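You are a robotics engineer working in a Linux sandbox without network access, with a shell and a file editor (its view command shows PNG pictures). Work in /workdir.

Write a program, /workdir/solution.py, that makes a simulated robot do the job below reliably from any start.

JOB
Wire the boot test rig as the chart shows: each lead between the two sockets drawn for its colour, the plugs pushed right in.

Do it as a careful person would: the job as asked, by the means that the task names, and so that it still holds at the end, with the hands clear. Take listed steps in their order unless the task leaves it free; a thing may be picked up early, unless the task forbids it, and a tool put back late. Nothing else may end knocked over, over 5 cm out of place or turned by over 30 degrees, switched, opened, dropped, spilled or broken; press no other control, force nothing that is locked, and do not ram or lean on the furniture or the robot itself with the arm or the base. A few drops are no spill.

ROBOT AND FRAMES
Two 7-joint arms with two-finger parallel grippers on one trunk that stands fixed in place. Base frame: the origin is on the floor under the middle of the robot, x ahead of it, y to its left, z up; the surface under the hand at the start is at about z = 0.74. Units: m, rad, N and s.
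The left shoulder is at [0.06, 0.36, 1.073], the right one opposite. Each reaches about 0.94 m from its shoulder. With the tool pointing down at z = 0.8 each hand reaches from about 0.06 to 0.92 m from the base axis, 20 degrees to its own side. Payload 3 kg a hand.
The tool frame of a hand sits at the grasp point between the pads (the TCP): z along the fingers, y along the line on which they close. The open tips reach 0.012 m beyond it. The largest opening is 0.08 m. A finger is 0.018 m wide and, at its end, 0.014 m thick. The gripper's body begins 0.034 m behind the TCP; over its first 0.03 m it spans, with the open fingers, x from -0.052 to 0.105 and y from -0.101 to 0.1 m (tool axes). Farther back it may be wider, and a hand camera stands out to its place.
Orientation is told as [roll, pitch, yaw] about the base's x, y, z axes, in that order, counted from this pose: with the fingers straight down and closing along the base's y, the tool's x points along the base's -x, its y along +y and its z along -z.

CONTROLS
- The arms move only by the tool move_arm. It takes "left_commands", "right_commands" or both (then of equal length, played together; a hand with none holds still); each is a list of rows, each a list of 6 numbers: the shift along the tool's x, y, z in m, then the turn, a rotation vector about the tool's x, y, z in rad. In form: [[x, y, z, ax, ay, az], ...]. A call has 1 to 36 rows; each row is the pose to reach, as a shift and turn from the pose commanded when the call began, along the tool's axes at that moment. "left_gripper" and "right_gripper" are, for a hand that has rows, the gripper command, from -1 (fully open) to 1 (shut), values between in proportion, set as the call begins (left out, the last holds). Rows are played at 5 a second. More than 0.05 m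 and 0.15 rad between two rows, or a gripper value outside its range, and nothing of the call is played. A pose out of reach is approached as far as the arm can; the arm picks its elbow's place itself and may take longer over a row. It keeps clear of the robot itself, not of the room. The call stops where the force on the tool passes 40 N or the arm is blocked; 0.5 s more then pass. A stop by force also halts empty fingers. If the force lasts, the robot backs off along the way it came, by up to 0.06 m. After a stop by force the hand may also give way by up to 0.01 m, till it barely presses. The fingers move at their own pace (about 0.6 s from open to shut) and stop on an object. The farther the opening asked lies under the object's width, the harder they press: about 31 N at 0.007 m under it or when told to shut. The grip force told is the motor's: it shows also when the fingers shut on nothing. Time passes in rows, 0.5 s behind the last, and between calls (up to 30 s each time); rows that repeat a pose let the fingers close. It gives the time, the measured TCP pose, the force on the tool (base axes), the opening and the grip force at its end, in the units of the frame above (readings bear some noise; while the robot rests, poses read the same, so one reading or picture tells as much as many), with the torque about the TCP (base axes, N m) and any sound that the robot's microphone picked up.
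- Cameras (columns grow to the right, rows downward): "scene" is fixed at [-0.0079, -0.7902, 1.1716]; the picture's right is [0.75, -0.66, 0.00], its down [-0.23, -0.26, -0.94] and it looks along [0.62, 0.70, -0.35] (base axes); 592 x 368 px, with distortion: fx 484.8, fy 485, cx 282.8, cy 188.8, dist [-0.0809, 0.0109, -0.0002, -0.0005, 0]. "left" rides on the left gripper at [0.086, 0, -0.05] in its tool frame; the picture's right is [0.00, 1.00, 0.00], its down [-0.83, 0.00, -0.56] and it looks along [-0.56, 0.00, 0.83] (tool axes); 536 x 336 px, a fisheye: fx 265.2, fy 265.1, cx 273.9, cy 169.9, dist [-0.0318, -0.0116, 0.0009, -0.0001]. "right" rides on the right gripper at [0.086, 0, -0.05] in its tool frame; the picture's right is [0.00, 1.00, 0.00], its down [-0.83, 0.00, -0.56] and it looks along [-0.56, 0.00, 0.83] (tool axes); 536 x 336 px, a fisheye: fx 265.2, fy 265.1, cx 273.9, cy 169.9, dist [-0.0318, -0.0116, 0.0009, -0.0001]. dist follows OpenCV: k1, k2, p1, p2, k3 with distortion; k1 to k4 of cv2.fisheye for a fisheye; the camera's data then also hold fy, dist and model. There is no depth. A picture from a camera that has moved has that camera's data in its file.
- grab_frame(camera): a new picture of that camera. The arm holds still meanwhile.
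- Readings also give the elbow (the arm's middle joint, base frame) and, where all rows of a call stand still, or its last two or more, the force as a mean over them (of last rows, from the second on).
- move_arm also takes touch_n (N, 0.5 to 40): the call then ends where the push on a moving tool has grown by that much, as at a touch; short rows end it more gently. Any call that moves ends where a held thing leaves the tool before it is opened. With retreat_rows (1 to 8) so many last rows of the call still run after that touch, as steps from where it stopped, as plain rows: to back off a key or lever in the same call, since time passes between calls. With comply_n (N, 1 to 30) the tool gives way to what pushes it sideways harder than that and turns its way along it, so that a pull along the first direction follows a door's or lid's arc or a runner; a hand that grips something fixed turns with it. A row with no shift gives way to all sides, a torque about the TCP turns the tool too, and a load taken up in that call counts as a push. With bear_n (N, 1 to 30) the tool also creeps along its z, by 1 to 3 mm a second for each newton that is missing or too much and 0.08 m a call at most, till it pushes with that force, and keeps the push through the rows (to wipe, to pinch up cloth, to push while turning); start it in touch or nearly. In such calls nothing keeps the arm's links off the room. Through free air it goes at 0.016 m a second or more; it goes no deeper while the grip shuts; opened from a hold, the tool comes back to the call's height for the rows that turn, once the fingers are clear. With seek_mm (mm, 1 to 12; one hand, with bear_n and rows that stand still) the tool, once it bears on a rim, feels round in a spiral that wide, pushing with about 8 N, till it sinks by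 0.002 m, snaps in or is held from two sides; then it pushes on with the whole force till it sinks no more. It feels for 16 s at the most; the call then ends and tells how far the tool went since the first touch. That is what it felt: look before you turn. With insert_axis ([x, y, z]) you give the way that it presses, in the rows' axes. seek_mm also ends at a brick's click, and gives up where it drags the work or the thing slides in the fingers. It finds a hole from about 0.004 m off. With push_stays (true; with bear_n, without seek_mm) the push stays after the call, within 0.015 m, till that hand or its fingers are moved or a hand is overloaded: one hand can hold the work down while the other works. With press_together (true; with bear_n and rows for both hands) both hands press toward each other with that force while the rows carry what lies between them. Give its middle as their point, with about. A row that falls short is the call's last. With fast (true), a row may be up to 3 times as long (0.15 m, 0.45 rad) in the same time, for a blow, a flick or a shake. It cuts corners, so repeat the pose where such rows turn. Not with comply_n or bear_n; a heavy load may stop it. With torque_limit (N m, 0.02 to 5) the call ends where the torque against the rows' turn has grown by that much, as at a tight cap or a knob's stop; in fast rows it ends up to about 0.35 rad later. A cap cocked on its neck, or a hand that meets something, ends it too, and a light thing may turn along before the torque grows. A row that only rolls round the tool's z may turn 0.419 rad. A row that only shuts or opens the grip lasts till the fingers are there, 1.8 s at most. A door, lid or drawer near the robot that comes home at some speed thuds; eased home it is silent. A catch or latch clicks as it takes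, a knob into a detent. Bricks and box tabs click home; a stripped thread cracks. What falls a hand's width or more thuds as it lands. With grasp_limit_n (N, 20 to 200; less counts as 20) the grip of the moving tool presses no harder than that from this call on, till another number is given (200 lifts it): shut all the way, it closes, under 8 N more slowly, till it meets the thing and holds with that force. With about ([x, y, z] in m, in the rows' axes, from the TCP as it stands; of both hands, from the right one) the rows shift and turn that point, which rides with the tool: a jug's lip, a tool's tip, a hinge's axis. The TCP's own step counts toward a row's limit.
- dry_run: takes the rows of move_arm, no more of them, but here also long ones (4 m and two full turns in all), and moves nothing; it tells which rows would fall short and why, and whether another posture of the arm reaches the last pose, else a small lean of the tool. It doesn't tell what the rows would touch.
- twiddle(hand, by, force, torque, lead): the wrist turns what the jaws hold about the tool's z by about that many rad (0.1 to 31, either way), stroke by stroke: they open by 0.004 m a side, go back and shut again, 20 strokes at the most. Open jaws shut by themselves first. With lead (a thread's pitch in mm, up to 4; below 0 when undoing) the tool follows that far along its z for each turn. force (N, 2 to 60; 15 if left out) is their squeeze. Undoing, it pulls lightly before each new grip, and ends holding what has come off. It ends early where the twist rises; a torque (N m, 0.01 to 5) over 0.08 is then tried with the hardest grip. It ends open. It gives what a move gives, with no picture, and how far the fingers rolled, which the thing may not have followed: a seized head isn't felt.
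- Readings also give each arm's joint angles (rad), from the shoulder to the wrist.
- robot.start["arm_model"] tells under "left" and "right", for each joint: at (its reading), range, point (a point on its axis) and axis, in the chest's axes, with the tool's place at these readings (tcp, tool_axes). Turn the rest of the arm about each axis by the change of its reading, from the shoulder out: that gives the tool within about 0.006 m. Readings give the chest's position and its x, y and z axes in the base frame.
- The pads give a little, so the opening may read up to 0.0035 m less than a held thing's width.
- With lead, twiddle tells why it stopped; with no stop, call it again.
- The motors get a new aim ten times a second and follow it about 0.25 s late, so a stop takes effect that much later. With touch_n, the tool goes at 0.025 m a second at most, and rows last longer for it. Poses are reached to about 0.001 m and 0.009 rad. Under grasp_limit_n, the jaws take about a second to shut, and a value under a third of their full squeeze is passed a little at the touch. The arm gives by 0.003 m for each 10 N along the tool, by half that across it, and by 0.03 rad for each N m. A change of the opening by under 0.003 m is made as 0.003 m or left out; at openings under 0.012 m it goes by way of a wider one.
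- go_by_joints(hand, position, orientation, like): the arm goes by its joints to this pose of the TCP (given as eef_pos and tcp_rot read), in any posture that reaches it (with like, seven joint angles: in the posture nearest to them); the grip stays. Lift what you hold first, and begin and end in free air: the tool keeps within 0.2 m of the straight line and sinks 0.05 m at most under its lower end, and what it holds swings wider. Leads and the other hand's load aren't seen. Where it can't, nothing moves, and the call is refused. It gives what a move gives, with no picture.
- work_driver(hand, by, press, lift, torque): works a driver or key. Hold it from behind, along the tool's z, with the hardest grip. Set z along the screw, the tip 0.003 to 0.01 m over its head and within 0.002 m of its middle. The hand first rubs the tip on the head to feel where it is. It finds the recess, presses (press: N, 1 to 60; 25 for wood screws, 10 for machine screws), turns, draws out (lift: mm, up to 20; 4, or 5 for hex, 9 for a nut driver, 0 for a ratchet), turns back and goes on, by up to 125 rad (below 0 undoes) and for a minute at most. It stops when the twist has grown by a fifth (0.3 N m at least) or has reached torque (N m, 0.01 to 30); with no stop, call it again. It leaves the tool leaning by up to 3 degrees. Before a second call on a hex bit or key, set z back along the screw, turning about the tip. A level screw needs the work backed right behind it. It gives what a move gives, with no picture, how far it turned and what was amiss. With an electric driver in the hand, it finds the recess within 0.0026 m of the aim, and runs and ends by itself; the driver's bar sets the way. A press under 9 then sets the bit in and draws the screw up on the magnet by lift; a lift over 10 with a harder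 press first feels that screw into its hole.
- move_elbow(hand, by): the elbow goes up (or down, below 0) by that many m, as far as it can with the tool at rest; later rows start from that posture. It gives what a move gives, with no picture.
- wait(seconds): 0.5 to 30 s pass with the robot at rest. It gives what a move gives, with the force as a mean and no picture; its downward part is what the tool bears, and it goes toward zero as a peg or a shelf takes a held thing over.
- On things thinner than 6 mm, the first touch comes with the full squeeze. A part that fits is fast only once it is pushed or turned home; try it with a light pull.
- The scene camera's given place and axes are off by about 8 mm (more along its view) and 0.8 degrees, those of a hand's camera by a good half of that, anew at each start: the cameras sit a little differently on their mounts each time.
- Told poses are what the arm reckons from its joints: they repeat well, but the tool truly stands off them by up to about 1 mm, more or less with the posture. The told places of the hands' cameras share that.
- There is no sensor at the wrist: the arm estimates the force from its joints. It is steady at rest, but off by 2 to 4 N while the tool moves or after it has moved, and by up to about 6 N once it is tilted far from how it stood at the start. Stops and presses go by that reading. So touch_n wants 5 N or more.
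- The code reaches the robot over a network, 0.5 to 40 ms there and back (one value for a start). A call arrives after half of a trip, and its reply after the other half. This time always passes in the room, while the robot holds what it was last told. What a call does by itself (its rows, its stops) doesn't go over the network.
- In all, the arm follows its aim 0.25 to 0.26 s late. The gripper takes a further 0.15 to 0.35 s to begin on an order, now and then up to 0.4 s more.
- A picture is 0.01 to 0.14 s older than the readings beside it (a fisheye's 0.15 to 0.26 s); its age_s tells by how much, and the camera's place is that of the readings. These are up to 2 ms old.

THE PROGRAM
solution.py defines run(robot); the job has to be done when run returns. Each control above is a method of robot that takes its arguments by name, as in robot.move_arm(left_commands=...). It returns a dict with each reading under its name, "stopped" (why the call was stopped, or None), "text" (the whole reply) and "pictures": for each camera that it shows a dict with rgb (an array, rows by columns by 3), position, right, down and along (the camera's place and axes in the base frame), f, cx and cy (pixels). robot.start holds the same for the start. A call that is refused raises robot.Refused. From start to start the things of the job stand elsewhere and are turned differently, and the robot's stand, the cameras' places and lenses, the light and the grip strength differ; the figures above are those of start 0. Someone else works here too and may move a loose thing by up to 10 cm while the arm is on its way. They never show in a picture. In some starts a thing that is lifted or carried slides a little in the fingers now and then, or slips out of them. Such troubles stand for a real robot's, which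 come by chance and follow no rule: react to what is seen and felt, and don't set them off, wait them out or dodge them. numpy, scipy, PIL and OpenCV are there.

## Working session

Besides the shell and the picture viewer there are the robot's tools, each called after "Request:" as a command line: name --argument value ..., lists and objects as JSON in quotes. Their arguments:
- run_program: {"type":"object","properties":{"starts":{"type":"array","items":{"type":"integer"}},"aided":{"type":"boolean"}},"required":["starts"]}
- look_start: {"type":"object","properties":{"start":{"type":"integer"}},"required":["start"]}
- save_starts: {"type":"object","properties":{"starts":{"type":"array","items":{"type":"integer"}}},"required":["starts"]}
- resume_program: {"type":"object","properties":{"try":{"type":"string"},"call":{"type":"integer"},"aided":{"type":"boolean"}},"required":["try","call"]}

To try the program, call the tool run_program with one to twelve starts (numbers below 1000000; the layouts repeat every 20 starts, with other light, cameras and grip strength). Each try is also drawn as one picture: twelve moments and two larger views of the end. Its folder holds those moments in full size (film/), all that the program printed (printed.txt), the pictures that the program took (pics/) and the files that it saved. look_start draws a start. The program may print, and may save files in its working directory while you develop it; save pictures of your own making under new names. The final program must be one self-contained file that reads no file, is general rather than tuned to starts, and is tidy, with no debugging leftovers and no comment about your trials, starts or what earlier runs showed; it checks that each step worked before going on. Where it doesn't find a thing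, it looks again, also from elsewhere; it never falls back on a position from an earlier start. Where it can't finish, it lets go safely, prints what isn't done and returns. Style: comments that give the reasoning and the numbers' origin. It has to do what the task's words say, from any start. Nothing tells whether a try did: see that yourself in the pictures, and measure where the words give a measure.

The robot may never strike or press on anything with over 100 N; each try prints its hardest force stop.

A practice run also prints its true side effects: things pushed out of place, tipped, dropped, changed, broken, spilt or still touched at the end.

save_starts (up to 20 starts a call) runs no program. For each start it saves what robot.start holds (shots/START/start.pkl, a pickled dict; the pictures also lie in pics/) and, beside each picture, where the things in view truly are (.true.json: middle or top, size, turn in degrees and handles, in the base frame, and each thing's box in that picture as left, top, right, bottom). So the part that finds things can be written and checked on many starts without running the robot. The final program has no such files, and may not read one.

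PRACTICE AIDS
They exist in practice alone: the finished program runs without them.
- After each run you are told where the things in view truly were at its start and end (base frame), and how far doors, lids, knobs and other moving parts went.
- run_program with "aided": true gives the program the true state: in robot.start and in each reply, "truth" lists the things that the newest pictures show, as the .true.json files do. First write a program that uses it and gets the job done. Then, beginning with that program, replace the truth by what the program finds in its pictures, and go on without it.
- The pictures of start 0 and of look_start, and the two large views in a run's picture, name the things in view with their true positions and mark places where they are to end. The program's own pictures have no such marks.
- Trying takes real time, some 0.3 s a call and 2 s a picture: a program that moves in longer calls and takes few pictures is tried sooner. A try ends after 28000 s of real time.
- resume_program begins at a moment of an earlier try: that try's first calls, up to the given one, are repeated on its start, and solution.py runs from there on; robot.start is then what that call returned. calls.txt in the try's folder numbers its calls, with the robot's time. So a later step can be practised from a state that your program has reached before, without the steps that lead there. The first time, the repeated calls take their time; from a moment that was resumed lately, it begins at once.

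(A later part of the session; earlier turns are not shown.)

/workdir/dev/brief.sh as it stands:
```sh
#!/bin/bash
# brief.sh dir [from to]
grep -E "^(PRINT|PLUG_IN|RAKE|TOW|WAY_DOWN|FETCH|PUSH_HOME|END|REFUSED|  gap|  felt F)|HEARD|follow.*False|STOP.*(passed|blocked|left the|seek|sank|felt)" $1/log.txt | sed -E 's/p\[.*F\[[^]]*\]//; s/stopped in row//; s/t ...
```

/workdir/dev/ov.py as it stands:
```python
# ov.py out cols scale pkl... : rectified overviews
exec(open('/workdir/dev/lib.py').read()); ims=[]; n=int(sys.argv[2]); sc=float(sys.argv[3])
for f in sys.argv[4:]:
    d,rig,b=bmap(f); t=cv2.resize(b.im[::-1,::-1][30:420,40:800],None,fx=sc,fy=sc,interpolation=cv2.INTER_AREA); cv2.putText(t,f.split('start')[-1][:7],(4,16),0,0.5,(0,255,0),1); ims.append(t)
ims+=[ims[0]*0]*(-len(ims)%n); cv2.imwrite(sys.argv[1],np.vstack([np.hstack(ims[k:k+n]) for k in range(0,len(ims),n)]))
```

Request:
run_program --starts '[10,11,13,14,15,16,17,18]' --aided true

```text
start 10: the program ran to its end; ended at 1502 s after 782 calls; force stops 0; side effects: none; picture: runs/019_start10/film.png
truly, at the start (base frame, m): black lead middle [0.486, 0.202, 0.744]; black test plug middle [0.441, 0.037, 0.746], turned -1.0 degrees; black test plug middle [0.489, 0.031, 0.746], turned -5.0 degrees; red lead middle [0.548, -0.302, 0.743]; red test plug middle [0.506, -0.193, 0.746], turned 30.0 degrees; red test plug middle [0.547, -0.169, 0.746], turned 30.0 degrees; yellow lead middle [0.446, 0.061, 0.744]; yellow test plug middle [0.371, -0.045, 0.746], turned -21.0 degrees; yellow test plug middle [0.414, -0.065, 0.746], turned -23.0 degrees; white lead middle [0.322, -0.305, 0.742]; white data plug middle [0.328, -0.137, 0.744], turned -10.0 degrees; white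 data plug middle [0.375, -0.146, 0.744], turned -10.0 degrees; bench supply middle [0.648, 0.051, 0.787], turned -81.0 degrees; boot dock middle [0.661, -0.3, 0.774], turned -99.0 degrees; ammeter middle [0.679, -0.131, 0.782], turned -94.0 degrees; wiring chart middle [0.872, -0.183, 0.917], turned -91.0 degrees
truly, at the end (base frame, m): black lead middle [0.363, -0.115, 0.751]; black test plug middle [0.508, -0.005, 0.774], turned -72.0 degrees; black test plug middle [0.51, -0.117, 0.746], turned 94.0 degrees; red lead middle [0.41, -0.165, 0.76]; red test plug middle [0.529, -0.078, 0.774], turned -73.0 degrees; red test plug middle [0.494, -0.14, 0.787], turned -78.0 degrees; yellow lead middle [0.466, -0.184, 0.769]; yellow test plug middle [0.575, -0.252, 0.774], turned 84.0 degrees; yellow test plug middle [0.506, -0.18, 0.785], turned 111.0 degrees; white lead middle [0.408, -0.12, 0.768]; white data plug middle [0.493, 0.029, 0.773], turned -69.0 degrees; white data plug middle [0.518, -0.227, 0.759], turned -126.0 degrees; ammeter middle [0.594, -0.154, 0.789], turned -74.0 degrees; bench supply middle [0.6, 0.003, 0.787], turned -74.0 degrees; boot dock middle [0.661, -0.305, 0.774], turned -96.0 degrees
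^^^^^^^^^^^^^^^^^^^^^^^^^^^^^^^^
RuntimeError: dev time cap

start 11: the program ran to its end; ended at 757 s after 382 calls; force stops 0; side effects: none; picture: runs/019_start11/film.png
truly, at the start (base frame, m): black lead middle [0.527, 0.272, 0.744]; black test plug middle [0.536, 0.098, 0.746], turned 2.0 degrees; black test plug middle [0.58, 0.112, 0.746], turned 12.0 degrees; red lead middle [0.505, -0.217, 0.744]; red test plug middle [0.536, -0.095, 0.746], turned -23.0 degrees; red test plug middle [0.579, -0.106, 0.746], turned -21.0 degrees; yellow lead middle [0.484, 0.261, 0.743]; yellow test plug middle [0.427, 0.145, 0.746], turned -13.0 degrees; yellow test plug middle [0.474, 0.132, 0.746], turned -14.0 degrees; white lead middle [0.477, -0.219, 0.744]; white data plug middle [0.419, -0.061, 0.744], turned 12.0 degrees; white data plug middle [0.466, -0.051, 0.744], turned 10.0 degrees; boot dock middle [0.728, -0.167, 0.774], turned -105.0 degrees; ammeter middle [0.758, -0.002, 0.782], turned -95.0 degrees; wiring chart middle [0.944, 0.023, 0.917], turned -94.0 degrees; bench supply middle [0.765, 0.168, 0.787], turned -90.0 degrees
truly, at the end (base frame, m): black lead middle [0.534, 0.034, 0.752]; black test plug middle [0.655, -0.162, 0.774], turned 85.0 degrees; black test plug middle [0.675, 0.187, 0.774], turned 90.0 degrees; red lead middle [0.555, 0.054, 0.755]; red test plug middle [0.675, 0.111, 0.774], turned -90.0 degrees; red test plug middle [0.672, 0.048, 0.774], turned -95.0 degrees; yellow lead middle [0.542, -0.059, 0.758]; yellow test plug middle [0.658, -0.12, 0.774], turned 85.0 degrees; yellow test plug middle [0.668, 0.006, 0.774], turned 85.0 degrees; white lead middle [0.562, 0.016, 0.756]; white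 data plug middle [0.647, -0.206, 0.774], turned -97.0 degrees; white data plug middle [0.67, 0.224, 0.774], turned -88.0 degrees; pink phone body middle [0.373, -0.938, 0.758], turned -95.0 degrees; white pad middle [0.468, -0.946, 0.757], turned -95.0 degrees
All eight plugs are home.

start 13: the program ran to its end; ended at 1156 s after 581 calls; force stops 0; side effects: none; picture: runs/019_start13/film.png
truly, at the start (base frame, m): black lead middle [0.658, 0.106, 0.743]; black test plug middle [0.543, -0.022, 0.746], turned -34.0 degrees; black test plug middle [0.583, -0.049, 0.746], turned -34.0 degrees; red lead middle [0.545, -0.293, 0.743]; red test plug middle [0.516, -0.166, 0.746], turned 2.0 degrees; red test plug middle [0.564, -0.164, 0.746], turned 2.0 degrees; yellow lead middle [0.526, 0.038, 0.743]; yellow test plug middle [0.449, -0.067, 0.746], turned -26.0 degrees; yellow test plug middle [0.492, -0.088, 0.746], turned -26.0 degrees; white lead middle [0.435, -0.431, 0.742]; white data plug middle [0.44, -0.263, 0.744], turned -10.0 degrees; white data plug middle [0.487, -0.271, 0.744], turned -10.0 degrees; boot dock middle [0.679, -0.321, 0.774], turned -100.0 degrees
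truly, at the end (base frame, m): black lead middle [0.564, -0.133, 0.751]; black test plug middle [0.69, 0.033, 0.774], turned 84.0 degrees; black test plug middle [0.653, -0.312, 0.774], turned 87.0 degrees; red lead middle [0.559, -0.098, 0.759]; red test plug middle [0.681, -0.042, 0.774], turned -96.0 degrees; red test plug middle [0.674, -0.111, 0.774], turned -101.0 degrees; yellow lead middle [0.54, -0.199, 0.756]; yellow test plug middle [0.656, -0.27, 0.774], turned 88.0 degrees; yellow test plug middle [0.666, -0.152, 0.774], turned 78.0 degrees; white lead middle [0.558, -0.157, 0.757]; white data plug middle [0.689, 0.07, 0.774], turned -92.0 degrees; white data plug middle [0.648, -0.356, 0.774], turned -95.0 degrees
All eight plugs are home.

start 14: the program ran to its end; ended at 686 s after 345 calls; force stops 0; side effects: none; picture: runs/019_start14/film.png
truly, at the start (base frame, m): black lead middle [0.5, 0.239, 0.743]; black test plug middle [0.539, 0.078, 0.746], turned 28.0 degrees; black test plug middle [0.589, 0.085, 0.746], turned 21.0 degrees; red lead middle [0.516, -0.198, 0.743]; red test plug middle [0.452, -0.083, 0.746], turned -5.0 degrees; red test plug middle [0.5, -0.087, 0.746], turned -5.0 degrees; yellow lead middle [0.446, 0.208, 0.744]; yellow test plug middle [0.444, 0.077, 0.746], turned 3.0 degrees; yellow test plug middle [0.469, 0.086, 0.746], turned 2.0 degrees; white lead middle [0.389, -0.337, 0.741]; white data plug middle [0.445, -0.178, 0.744], turned -27.0 degrees; white data plug middle [0.487, -0.201, 0.744], turned -27.0 degrees; boot dock middle [0.744, -0.247, 0.774], turned -95.0 degrees; bench supply middle [0.763, 0.078, 0.787], turned -96.0 degrees; ammeter middle [0.763, -0.088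, 0.782], turned -94.0 degrees
truly, at the end (base frame, m): black lead middle [0.578, -0.053, 0.755]; black test plug middle [0.673, 0.106, 0.774], turned 85.0 degrees; black test plug middle [0.654, -0.237, 0.774], turned 85.0 degrees; red lead middle [0.629, -0.076, 0.76]; red test plug middle [0.667, 0.03, 0.774], turned -95.0 degrees; red test plug middle [0.675, -0.039, 0.774], turned -95.0 degrees; yellow lead middle [0.555, -0.099, 0.756]; yellow test plug middle [0.658, -0.195, 0.774], turned 84.0 degrees; yellow test plug middle [0.672, -0.081, 0.774], turned 86.0 degrees; white lead middle [0.538, -0.057, 0.755]; white data plug middle [0.673, 0.143, 0.774], turned -92.0 degrees; white data plug middle [0.646, -0.281, 0.774], turned -96.0 degrees
All eight plugs are home.

start 15: the program ran to its end; ended at 742 s after 385 calls; force stops 0; side effects: none; picture: runs/019_start15/film.png
truly, at the start (base frame, m): black lead middle [0.55, 0.281, 0.743]; black test plug middle [0.51, 0.114, 0.746], turned -5.0 degrees; black test plug middle [0.558, 0.11, 0.746], turned -5.0 degrees; red lead middle [0.582, -0.143, 0.743]; red test plug middle [0.551, -0.017, 0.746], turned 3.0 degrees; red test plug middle [0.599, -0.015, 0.746], turned 3.0 degrees; yellow lead middle [0.378, 0.155, 0.738]; yellow test plug middle [0.427, 0.035, 0.746], turned 34.0 degrees; yellow test plug middle [0.466, 0.062, 0.746], turned 34.0 degrees; white lead middle [0.445, -0.225, 0.742]; white data plug middle [0.448, -0.057, 0.744], turned -9.0 degrees; white data plug middle [0.495, -0.065, 0.744], turned -9.0 degrees; boot dock middle [0.759, -0.167, 0.774], turned -89.0 degrees; bench supply middle [0.74, 0.186, 0.787], turned -76.0 degrees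; ammeter middle [0.759, -0.003, 0.782], turned -86.0 degrees
truly, at the end (base frame, m): black lead middle [0.533, -0.022, 0.752]; black test plug middle [0.699, -0.176, 0.774], turned 96.0 degrees; black test plug middle [0.648, 0.182, 0.774], turned 104.0 degrees; red lead middle [0.549, 0.048, 0.756]; red test plug middle [0.666, 0.109, 0.774], turned -76.0 degrees; red test plug middle [0.678, 0.031, 0.774], turned -85.0 degrees; yellow lead middle [0.57, -0.097, 0.758]; yellow test plug middle [0.696, -0.134, 0.774], turned 96.0 degrees; yellow test plug middle [0.682, -0.011, 0.774], turned 94.0 degrees; white lead middle [0.577, -0.016, 0.758]; white data plug middle [0.7, -0.22, 0.774], turned -88.0 degrees; white data plug middle [0.634, 0.218, 0.774], turned -74.0 degrees
All eight plugs are home.

start 16: the program ran to its end; ended at 1151 s after 592 calls; force stops 0; side effects: none; picture: runs/019_start16/film.png
truly, at the start (base frame, m): black lead middle [0.637, 0.214, 0.743]; black test plug middle [0.567, 0.057, 0.746], turned -16.0 degrees; black test plug middle [0.613, 0.044, 0.746], turned -16.0 degrees; red lead middle [0.603, -0.254, 0.743]; red test plug middle [0.535, -0.142, 0.746], turned 14.0 degrees; red test plug middle [0.581, -0.13, 0.746], turned 14.0 degrees; yellow lead middle [0.454, 0.092, 0.742]; yellow test plug middle [0.47, -0.037, 0.746], turned 18.0 degrees; yellow test plug middle [0.516, -0.022, 0.746], turned 18.0 degrees; white lead middle [0.564, -0.387, 0.742]; white data plug middle [0.509, -0.228, 0.744], turned 11.0 degrees; white data plug middle [0.557, -0.219, 0.744], turned 11.0 degrees; bench supply middle [0.783, 0.066, 0.787], turned -86.0 degrees; ammeter middle [0.817, -0.102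, 0.782], turned -90.0 degrees; boot dock middle [0.803, -0.259, 0.774], turned -88.0 degrees
truly, at the end (base frame, m): black lead middle [0.605, -0.115, 0.756]; black test plug middle [0.696, 0.08, 0.774], turned 93.0 degrees; black test plug middle [0.728, -0.255, 0.774], turned 90.0 degrees; red lead middle [0.614, -0.093, 0.755]; red test plug middle [0.7, 0.004, 0.774], turned -87.0 degrees; red test plug middle [0.722, -0.064, 0.774], turned -87.0 degrees; yellow lead middle [0.611, -0.163, 0.76]; yellow test plug middle [0.723, -0.106, 0.774], turned 93.0 degrees; yellow test plug middle [0.727, -0.213, 0.774], turned -89.0 degrees; white lead middle [0.584, -0.104, 0.753]; white data plug middle [0.69, 0.117, 0.774], turned -84.0 degrees; white data plug middle [0.724, -0.299, 0.774], turned -94.0 degrees
All eight plugs are home.

start 17: the program ran to its end; ended at 965 s after 498 calls; force stops 0; side effects: none; picture: runs/019_start17/film.png
truly, at the start (base frame, m): black lead middle [0.424, 0.101, 0.745]; black test plug middle [0.458, -0.065, 0.746], turned 20.0 degrees; black test plug middle [0.503, -0.048, 0.746], turned 20.0 degrees; red lead middle [0.517, -0.258, 0.743]; red test plug middle [0.509, -0.132, 0.746], turned 0.0 degrees; red test plug middle [0.557, -0.131, 0.746], turned 0.0 degrees; yellow lead middle [0.433, 0.156, 0.743]; yellow test plug middle [0.382, 0.037, 0.746], turned -12.0 degrees; yellow test plug middle [0.429, 0.027, 0.746], turned -12.0 degrees; white lead middle [0.316, -0.306, 0.739]; white data plug middle [0.342, -0.14, 0.744], turned -17.0 degrees; white data plug middle [0.388, -0.154, 0.744], turned -17.0 degrees; bench supply middle [0.654, 0.088, 0.787], turned -87.0 degrees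; boot dock middle [0.642, -0.255, 0.774], turned -94.0 degrees; ammeter middle [0.676, -0.091, 0.782], turned -89.0 degrees; wire spool middle [0.903, 0.412, 0.755], turned -88.0 degrees
truly, at the end (base frame, m): black lead middle [0.464, -0.077, 0.76]; black test plug middle [0.588, -0.234, 0.774], turned 88.0 degrees; black test plug middle [0.563, 0.102, 0.774], turned -87.0 degrees; red lead middle [0.453, -0.017, 0.755]; red test plug middle [0.566, 0.026, 0.774], turned -87.0 degrees; red test plug middle [0.589, -0.048, 0.774], turned -90.0 degrees; yellow lead middle [0.47, -0.116, 0.759]; yellow test plug middle [0.589, -0.192, 0.774], turned 89.0 degrees; yellow test plug middle [0.587, -0.09, 0.774], turned 89.0 degrees; white lead middle [0.451, -0.068, 0.756]; white data plug middle [0.557, 0.139, 0.774], turned -86.0 degrees; white data plug middle [0.582, -0.279, 0.774], turned -93.0 degrees; scrap tray middle [0.606, 0.844, 0.752], turned -88.0 degrees
All eight plugs are home.

start 18: the program ran to its end; ended at 849 s after 452 calls; force stops 0; side effects: none; picture: runs/019_start18/film.png
truly, at the start (base frame, m): black lead middle [0.446, 0.122, 0.743]; black test plug middle [0.478, -0.044, 0.746], turned 19.0 degrees; black test plug middle [0.525, -0.033, 0.746], turned 20.0 degrees; red lead middle [0.469, -0.303, 0.743]; red test plug middle [0.481, -0.174, 0.746], turned -16.0 degrees; red test plug middle [0.527, -0.187, 0.746], turned -16.0 degrees; yellow lead middle [0.368, 0.179, 0.743]; yellow test plug middle [0.39, 0.05, 0.746], turned 18.0 degrees; yellow test plug middle [0.432, 0.069, 0.746], turned 23.0 degrees; white lead middle [0.328, -0.288, 0.74]; white data plug middle [0.374, -0.127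, 0.744], turned -25.0 degrees; white data plug middle [0.418, -0.147, 0.744], turned -24.0 degrees; boot dock middle [0.673, -0.241, 0.774], turned -97.0 degrees; bench supply middle [0.706, 0.092, 0.787], turned -92.0 degrees; ammeter middle [0.697, -0.074, 0.782], turned -90.0 degrees
truly, at the end (base frame, m): black lead middle [0.477, -0.041, 0.752]; black test plug middle [0.605, -0.236, 0.774], turned 89.0 degrees; black test plug middle [0.617, 0.115, 0.774], turned 88.0 degrees; red lead middle [0.494, -0.022, 0.757]; red test plug middle [0.614, 0.039, 0.774], turned -92.0 degrees; red test plug middle [0.612, -0.029, 0.774], turned -92.0 degrees; yellow lead middle [0.485, -0.138, 0.76]; yellow test plug middle [0.605, -0.194, 0.774], turned 89.0 degrees; yellow test plug middle [0.611, -0.071, 0.774], turned 88.0 degrees; white lead middle [0.489, -0.059, 0.755]; white data plug middle [0.614, 0.153, 0.774], turned -91.0 degrees; white data plug middle [0.6, -0.28, 0.774], turned -93.0 degrees
All eight plugs are home.
```

```bash
cd /workdir; cp -r src /tmp/src_019; dev/brief.sh runs/019_start10 1 70; cat dev/ins.py
```

```text
PRINT order red yellow black white
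RAKE <red [0.508, -0.197] 120 s1.15 n50>  right 
PLUG_IN <red [0.455, -0.203] 133 s1.14 n50>  right (supply +) +snap@128.6
PLUG_IN <red [0.561, -0.162] 3 s0.95 n28>  right (ammeter A)
! the red plug did not go into its socket
PLUG_IN <red [0.477, -0.081] 30 s1.09 n26>  right (ammeter A) +snap@282.9
PLUG_IN <yellow [0.344, -0.024] -128 s1.18 n41>  left (dock +) +snap@364.7
PLUG_IN <yellow [0.396, -0.062] -143 s1.16 n15> 0.0 left (ammeter COM) back +snap@424.2
TOW <black [0.496, -0.132] -81 s1.01 n45> cable left 
TOW <black [0.46, -0.133] 53 s0.79 n34> body left 
WAY_DOWN 0.7503
  follow  supply -> False 0.29 dz -0.7 err -43.0 -35.9 4.3d
  follow  ammeter -> False 0.24 dz -0.7 err -69.5 -22.7 20.6d
FETCH none
TOW <black [0.453, -0.151] 42 s0.84 n29> {'room': 0.0} left 
! a finger came down on something thicker than a cable
FETCH [0.401, -0.115] left 
WAY_DOWN 0.7503
FETCH [0.361, -0.112] left 
WAY_DOWN 0.7503
FETCH [0.311, -0.11] left 
WAY_DOWN 0.7503
FETCH none
FETCH none
PLUG_IN <white [0.329, -0.139] 80 s1.14 n46>  right (supply USB)
  felt False [-2.1  0.4  6.1]
! the white plug did not go into its socket
PLUG_IN <white [0.391, -0.065] 9 s1.13 n17>  right (supply USB) +snap@893.3
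  follow  dock -> False 0.33 dz -2.4 err 0.2 1.3 0.2d
  follow  ammeter -> False 0.36 dz 7.6 err -3.2 4.9 0.9d
FETCH [0.391, -0.002] right 
! the fingers missed the lead, or caught another one too
FETCH [0.348, -0.043] right 
WAY_DOWN 0.7530
TOW <white [0.39, -0.18] 61 s0.89 n6> body right 
PLUG_IN <white [0.417, -0.255] -16 s1.14 n50>  right (dock USB)
! the right hand stopped:  8 (right hand): touch
TOW <white [0.483, -0.288] -28 s1.13 n37> neck right 
TOW <white [0.433, -0.315] -35 s1.10 n41> body left 
PLUG_IN <white [0.432, -0.249] -16 s1.13 n42>  right (dock USB)
! the right hand stopped:  7 (right hand): touch
TOW <white [0.463, -0.297] -25 s1.13 n45> neck right 
PLUG_IN <black [0.439, -0.186] 29 s1.03 n26> 0.0 left (supply -) back
! a finger came down on something thicker than a cable
TOW <black [0.441, -0.191] 24 s1.02 n26> body left 
! a finger came down on something thicker than a cable
TOW <black [0.442, -0.195] 24 s0.86 n25> {'room': 0.0} left 
PLUG_IN <black [0.342, -0.035] 11 s1.14 n50>  left (supply -) +snap@1441.9
FETCH [0.428, -0.035] left 
! the fingers missed the lead, or caught another one too
END sim 1501.8 calls 783 cpu 98
# instrument moves over a run
import sys,glob,pickle,numpy as np
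for d in sys.argv[1:]:
    last={}; first={}; out={}
    for f in sorted(glob.glob(d+'/s*.pkl')):
        for t in pickle.load(open(f,'rb'))['truth']:
            n=t['name']
            if n in('bench supply','ammeter','boot dock'):
                p=np.r_[np.array(t['centre'][:2])*1000,t['yaw']+90]; first.setdefault(n,p)
                if n not in last or abs(p-last[n]).max()>2.5: out.setdefault(n,[]).append('%s(%d,%d,%d°)'%(f.split('/')[-1][1:4],*(p-first[n])[:2],p[2]) if n in last else 'x%d %d°'%(p[0],p[2])); last[n]=p
    print(d[-8:],' | '.join(n[-6:]+' '+' '.join(v) for n,v in sorted(out.items())))
```

```bash
cd /workdir && python dev/ins.py runs/019_start10 | cut -c1-700; sed -n '/^TOW <black \[0.46,/,/^ADVANCE/p' runs/019_start10/log.txt | cut -c1-150 | sed "s/'//g"; python dev/ov.py v/a.png 3 0.66 $(ls runs/019_start10/*overview*.pkl | sed -n '1p;6,10p')
```

```text
_start10 mmeter x679 -4° 047(-64,-16,17°) 048(-86,-23,17°) | supply x648 9° 030(6,0,11°) 047(-28,-41,15°) 048(-48,-48,17°) | t dock x661 -9° 047(0,-4,-6°)
TOW <black [0.46, -0.133] 53 s0.79 n34 err -2.4 -2.6 z7.7 7d t92> ((dock -) (supply -)) body_pinches left 
TOUCH_DOWN [0.46, -0.133, 0.75, 0.93, 0.0] 0.0210 0.0045
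  #268 495.5 l n11 {left_gripper: 0.48} p[0.4604, -0.1331, 0.8732] r[0.01, 0.0, 0.93] F[0.2, -1.3, -1.0] w0.0213  
  #269 500.5 l n22 {touch_n: 10.0} p[0.4602, -0.1342, 0.7643] r[-0.0, -0.0, 0.93] F[0.1, -1.8, -1.3] w0.0213  
  #270 502.8 l n8 {touch_n: 6.0} p[0.4607, -0.1326, 0.7561] r[0.0, 0.0, 0.93] F[0.0, -2.3, 1.4] w0.0213  STOP 8 (left): touch
  #271 504.5 l n4 {left_gripper: 1.0} p[0.4606, -0.1327, 0.7563] r[0.0, 0.0, 0.93] F[-0.5, -2.3, -0.4] w0.0106  
LAY_DOWN [0.432, -0.221, 0.75, -0.17, 0.0]
  #272 511.0 l n36 {touch_n: 8.0} p[0.4553, -0.1496, 0.8711] r[0.0, 0.0, 0.7] F[2.9, 1.9, -3.6] w0.0106  STOP 30 (left): touch
WAY_DOWN 0.7503
  #273 511.8 l n1 {touch_n: 8.0} p[0.4553, -0.1496, 0.8714] r[0.0, 0.0, 0.7] F[3.3, 1.5, -3.7] w0.0106  
  #274 516.5 l n21 {touch_n: 8.0} p[0.4557, -0.1508, 0.7676] r[0.0, 0.0, 0.7] F[0.2, -1.2, 0.8] w0.0106  
  #275 518.8 l n9 {touch_n: 6.0} p[0.4549, -0.1497, 0.7561] r[-0.0, 0.0, 0.69] F[-1.1, -1.1, 1.4] w0.0106  
  #276 520.8 l n4 {left_gripper: -1.0} p[0.4554, -0.1492, 0.7561] r[-0.0, 0.0, 0.69] F[0.4, -1.6, 1.0] w0.0795  
  #277 523.5 l n11 {touch_n: 8.0} p[0.4551, -0.1489, 0.8053] r[-0.0, 0.0, 0.69] F[0.7, -1.5, -3.9] w0.08  
  #278 524.4 l n2  p[0.4554, -0.1482, 0.8715] r[0.0, -0.0, 0.69] F[0.6, -0.1, -3.9] w0.0798  
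ADVANCE black
```

View /workdir/v/a.png

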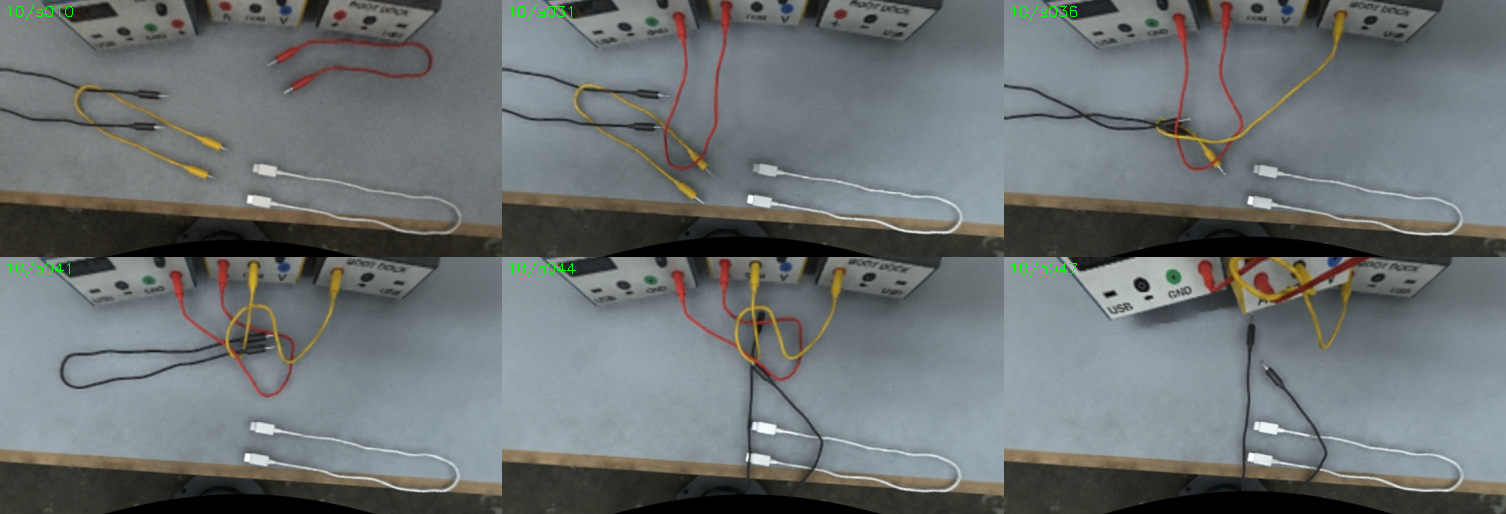

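```bash
cd /workdir && wc -l src/*.py && cat src/a_facts.py src/d_hand.py
```

```text
  144 src/a_facts.py
  304 src/b_rig.py
  310 src/c_map.py
  170 src/d_hand.py
  149 src/e_plan.py
  476 src/f_job.py
 1553 total
"""Wires the boot test rig: four leads, eight plugs, three instruments.

The hand cameras are first calibrated on the instruments' front panels. Then,
plug by plug: find it from above, grip it with the fingers leaning toward its
tip, push it into its socket till it snaps, and look whether it sits flush.
A plug that can't be gripped where it lies is raked or towed to a free place.
"""
from collections import namedtuple
from functools import partial
from itertools import islice

import cv2
import numpy as np
from scipy.optimize import least_squares, minimize
from scipy.spatial.transform import Rotation

UP = np.array([0.0, 0.0, 1.0])
TABLE_Z = 0.74  # the told height of the bench; the calibration refines it

# ----------------------------------------------------------------------------
# The rig. Lengths are in m, measured in rectified close-up pictures.
# ----------------------------------------------------------------------------

# The chart, with each lead's left socket first.
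CHART = {
    "black": (("supply", "-"), ("dock", "-")),
    "red": (("supply", "+"), ("ammeter", "A")),
    "yellow": (("ammeter", "COM"), ("dock", "+")),
    "white": (("supply", "USB"), ("dock", "USB")),
}

# Paint, as red, green and blue relative to the light grey of a panel.
LIGHT, DARK = (1.0, 1.0, 1.0), (0.15, 0.15, 0.15)
RED, GREEN, BLUE = (1.0, 0.2, 0.2), (0.2, 0.7, 0.3), (0.15, 0.35, 1.0)

SOCKET_HEIGHT = 0.034
CASE_DEPTH = 0.160
# A mark on a panel: its middle (right of the panel's middle, over the bench) and size.
Mark = namedtuple("Mark", "right up width height round paint")
Case = namedtuple("Case", "width height paint knob marks")


def ring(right, paint):
    return Mark(right, SOCKET_HEIGHT, 0.017, 0.017, True, paint)


def slot(right):
    return Mark(right, SOCKET_HEIGHT, 0.0135, 0.006, False, DARK)


def display(right, up):
    return Mark(right, up, 0.061, 0.022, False, DARK)


CASES = {
    "supply": Case(0.160, 0.095, (0.4, 0.6, 0.75), (0.046, 0.064), {
        "USB": slot(-0.057), "-": ring(-0.019, DARK), "GND": ring(0.019, GREEN),
        "+": ring(0.057, RED), "display": display(-0.040, 0.073)}),
    "ammeter": Case(0.135, 0.085, (1.5, 1.15, 0.2), (0.035, 0.055), {
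        "A": ring(-0.042, RED), "COM": ring(0.0, DARK), "V": ring(0.042, BLUE),
        "display": display(-0.0275, 0.063)}),
    "dock": Case(0.140, 0.068, (0.35, 0.35, 0.35), None, {
        "+": ring(-0.044, RED), "-": ring(-0.002, DARK), "USB": slot(0.043)}),
}

# A plug is a metal pin, a body, and a tapered sleeve from which the cable runs.
Shape = namedtuple("Shape", "pin length width height")
BANANA = Shape(0.016, 0.030, 0.012, 0.012)
USB = Shape(0.009, 0.028, 0.016, 0.008)
SLEEVE = 0.009
SHAPES = {"black": BANANA, "red": BANANA, "yellow": BANANA, "white": USB}

# ----------------------------------------------------------------------------
# The gripper, in tool axes.
# ----------------------------------------------------------------------------

CAMERA = np.array([0.086, 0.0, -0.05])
CAMERA_AXES = np.array([[0.0, 1.0, 0.0], [-0.83, 0.0, -0.56], [-0.56, 0.0, 0.83]])  # right, down, along
FINGER_TIP, FINGER_WIDTH, FINGER_THICKNESS = 0.012, 0.018, 0.014
FULL_OPENING = 0.08
# Boxes (x from, x to, half of y, z from, z to) round the body, the block on its
# back, the camera and the wrist: the told spans, split up after a side view.
HAND_BOXES = ((-0.020, 0.020, 0.101, -0.065, -0.034), (-0.031, 0.031, 0.106, -0.135, -0.065),
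              (-0.052, -0.028, 0.017, -0.082, -0.046), (0.070, 0.105, 0.014, -0.086, -0.051),
              (-0.050, 0.050, 0.050, -0.210, -0.100))

# Leaning the fingers 25 degrees toward the plug's tip lifts the block 9 mm over
# the supply at a socket, and keeps the camera 2 cm over the bench at the grip.
LEAN = np.radians(25)
# From the front of the plug's body back to the TCP: the pads lie wholly on the
# body, and the finger tips stay 8 mm off the panel when the plug is home.
GRIP_BACK = 0.021
SIDE_GAP = 0.0045  # pad to plug before closing: three times the error of a sighting


class Setback(Exception):
    """A step didn't work; the job looks again and retries."""


def heading(yaw):
    return np.array([np.cos(yaw), np.sin(yaw), 0.0])


def turned(yaw):
    """Axes ahead, left and up of something that heads this way."""
    c, s = np.cos(yaw), np.sin(yaw)
    return np.array([[c, -s, 0.0], [s, c, 0.0], [0.0, 0.0, 1.0]])


def tool_axes(yaw, lean):
    """The fingers lean from straight down toward the heading; the camera is behind them."""
    c, s = np.cos(lean), np.sin(lean)
    return turned(yaw) @ np.array([[-c, 0.0, s], [0.0, 1.0, 0.0], [-s, 0.0, -c]])


def wrapped(angle):
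    return (angle + np.pi) % (2 * np.pi) - np.pi


def tip_drop(lean):
    """How far the lowest edge of the leaning fingers is under the TCP."""
    return FINGER_TIP * np.cos(lean) + FINGER_WIDTH / 2 * abs(np.sin(lean))


def ramp(values, zero, one):
    return np.clip((values - zero) / (one - zero), 0.0, 1.0).astype(np.float32)


def lattice(*spans, step):
    """Points that fill a box, borders included, at most a step apart."""
    ticks = [np.linspace(a, b, int(np.ceil((b - a) / step - 1e-6)) + 1) for a, b in spans]
    return np.stack(np.meshgrid(*ticks, indexing="ij"), -1).reshape(-1, len(spans))


def finger_points(opening):
    """Points on each of the two fingers: its tip, and its thicker root."""
    inner = opening / 2
    finger = np.vstack([lattice((-0.01, 0.01), (inner, inner + FINGER_THICKNESS), (-0.007, FINGER_TIP), step=0.007),
                        lattice((-0.011, 0.011), (inner, inner + 0.027), (-0.034, -0.018), step=0.01)])
    return finger, finger * [1, -1, 1]


def disc(radius):
    return cv2.getStructuringElement(cv2.MORPH_ELLIPSE, (2 * radius + 1, 2 * radius + 1))

# ----------------------------------------------------------------------------
# The arms. A pose is (x, y, z, yaw, lean) of the TCP.
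# ----------------------------------------------------------------------------

TRAVEL_HEIGHT = 0.135  # of the TCP: all of the hand then passes 2 cm over the supply
TOUCH = 10.0  # N; the force reading is up to 6 N off in a moving, tilted hand
LIGHT_TOUCH = 6.0  # N; enough at 5 mm/s, and too little to slide an instrument
SNAG = 8.0  # N on a carried lead: more than the reading drifts, less than drags an instrument
CREEP = 0.005  # m a row: the 0.025 m/s that a call with touch_n goes at most
GIVE = 0.00035  # m by which the arm gives to 1 N along a plug or the fingers


def raised(pose, by):
    return pose + [0, 0, by, 0, 0]


def advanced(pose, by):
    return pose + np.r_[by * heading(pose[3]), 0, 0]


class Hand:
    """One arm, its gripper and its camera."""

    def __init__(self, robot, side, rig):
        self.robot, self.side, self.rig = robot, side, rig
        self.sign = 1 if side == "left" else -1
        self.mount = np.zeros(6)
        self.reply = robot.start
        self.yaw = 0.0  # counted on through whole turns, as the wrist winds up
        self.snapped = False

    def reading(self, name):
        return np.array(self.reply[f"{self.side}_{name}"])

    def axes(self):
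        return Rotation.from_euler("xyz", self.reading("tcp_rot")).as_matrix() @ tool_axes(0, 0)

    def pose(self):
        _, left, fingers = self.axes().T
        yaw = self.yaw + wrapped(np.arctan2(-left[0], left[1]) - self.yaw)
        return np.r_[self.reading("eef_pos"), yaw, np.arctan2(fingers @ heading(yaw), -fingers[2])]

    def wound(self, pose):
        """The same pose, its yaw nearest to the middle of the wrist's range."""
        middle = np.arctan2(pose[1] - 0.36 * self.sign, pose[0] - 0.06) - self.sign * np.pi / 4
        return np.r_[pose[:3], middle + wrapped(pose[3] - middle), pose[4]]

    def track(self, goals, step, turn):
        """(place, axes, yaw) for each row from the measured pose through the goals."""
        now = self.pose()
        roll = Rotation.from_matrix(tool_axes(*now[3:]).T @ self.axes()).as_rotvec()
        track = []
        for goal in goals:
            way = goal - now
            count = 1 + int(max(np.linalg.norm(way[:3]) / step, (np.linalg.norm(way[3:]) + np.linalg.norm(roll)) / turn))
            for share in np.arange(1, count + 1) / count:
                pose = now + share * way
                track.append((pose[:3], tool_axes(*pose[3:]) @ Rotation.from_rotvec((1 - share) * roll).as_matrix(), pose[3]))
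            now, roll = goal, np.zeros(3)
        return track

    def rows(self, track, place, axes):
        """The track as rows of move_arm; turns are counted on beyond half a turn."""
        rows, last = [], np.zeros(3)
        for to, turned_to, _ in track:
            turn = Rotation.from_matrix(axes.T @ turned_to).as_rotvec()
            long_way = turn * (1 - 2 * np.pi / max(np.linalg.norm(turn), 1e-6))
            last = min(turn, long_way, key=lambda turn: np.linalg.norm(turn - last))
            rows.append(np.r_[(to - place) @ axes, last].tolist())
        return {f"{self.side}_commands": rows}

    def play(self, **arguments):
        """One call of move_arm; returns why it stopped, or None."""
        self.reply = self.robot.move_arm(**arguments)
        self.snapped |= "snap" in str(self.reply.get("heard"))
        return self.reply["stopped"]

    def move(self, *goals, step=0.04, rest=0, **options):
        """Goes through the goals and rests so many rows; returns why it stopped, or None."""
        track = self.track(goals, step, 3 * step if step > 0.03 else 0.1)
        track += track[-1:] * rest
        place, axes = self.reading("eef_pos"), self.axes()
        while track:
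            size = 36 if abs(track[:36][-1][2] - self.yaw) < 2.5 else 20  # a call turns by less than half a turn
            part, track = track[:size], track[size:]
            stopped = self.play(**self.rows(part, place, axes), **options)
            place, axes, self.yaw = part[-1]
            if not stopped and np.linalg.norm(self.reading("eef_pos") - place) > 0.012:
                stopped = "out of reach"
            if stopped:
                return stopped
        return None

    def go(self, *goals, **options):
        stopped = self.move(*goals, **options)
        if stopped:
            raise Setback(f"the {self.side} hand stopped: {stopped}")

    def hold_still(self, rows, **options):
        return self.play(**{f"{self.side}_commands": [[0.0] * 6] * rows}, **options)

    def shove(self, shifts, turn=0.0):
        """A row for each shift of the commanded pose, turning it meanwhile; a push that is on stays on."""
        turns = np.linspace(0.0, turn, len(shifts) + 1)[1:, None] * UP
        rows = np.c_[np.array(shifts) @ self.axes(), turns @ self.axes()]
        return self.play(**{f"{self.side}_commands": rows.tolist()})

    def push(self, way):
        """The force with which the hand pushes that way."""
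        return -self.reading("wrist_force") @ way

    def ease(self, way):
        """Takes back a push, all but the 3 N that the reading may be off, so that the hand won't spring."""
        if self.push(way) > 5.0:
            self.shove(np.outer([0.5, 1.0], -way * (self.push(way) - 3.0) * GIVE))

    def fingers(self, opening):
        """The argument of move_arm for this opening."""
        return {f"{self.side}_gripper": float(1 - 2 * opening / FULL_OPENING)}

    def set_opening(self, opening):
        """Moves the fingers, which take up to 1.3 s, and returns their opening."""
        self.hold_still(4, **self.fingers(opening))
        return float(self.reading("gripper_width"))

    def over(self, pose):
        """The pose, raised to the travelling height if it is lower."""
        return raised(pose, max(0.0, self.rig.table_z + TRAVEL_HEIGHT - pose[2]))

    def way_over(self, goal):
        """Straight up, which is always clear, and across to over the goal."""
        return [self.over(self.pose()), self.over(self.wound(goal))]

    def reaches(self, *goals):
        """Whether the arm gets to each of these poses in turn, by way of the travelling height."""
        way = [self.over(self.pose())]
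        for goal in map(self.wound, goals):
            way += [self.over(goal), goal, self.over(goal)]
        rows = self.rows(self.track(way[:-1], 0.3, 0.9), self.reading("eef_pos"), self.axes())
        try:
            return "every row is in reach" in self.robot.dry_run(**rows)["text"]
        except self.robot.Refused:
            return False

    def view(self):
        reply = self.robot.grab_frame(camera=self.side)
        self.snapped |= "snap" in str(reply.get("heard"))
        return View(reply["pictures"][self.side], self.mount, float(self.reading("gripper_width")))

    def look_from(self, camera, yaw, lean):
        """A picture from there, or from as near as the arm gets. Two rows of rest outlast its age."""
        goal = np.r_[camera - tool_axes(yaw, lean) @ CAMERA, yaw, lean]
        if self.move(*self.way_over(goal), rest=2, **self.fingers(FULL_OPENING)):
            self.hold_still(2)
        return self.view()

    def park(self):
        """Goes aside, and into a middling posture: the elbow wanders during long work."""
        aside = np.array([0.38, 0.6 * self.sign, 1.03, 0.0, 0.0])
        self.move(self.over(self.pose()))
        # Toward the trunk first: a stretched arm can't rise.
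        self.move(self.pose() + [min(0.0, 0.5 - self.pose()[0]), 0, 0, 0, 0], aside)
        if max(abs(self.reading("joint angles")[[2, 4]])) > 0.7:
            try:
                self.reply = self.robot.go_by_joints(hand=self.side, position=aside[:3].tolist(), orientation=[0.0] * 3,
                                                     like=[-0.6, -0.4, 0.0, 2.6, 0.0, 1.0, -0.6])
                self.yaw = 0.0
            except self.robot.Refused:
                pass
```

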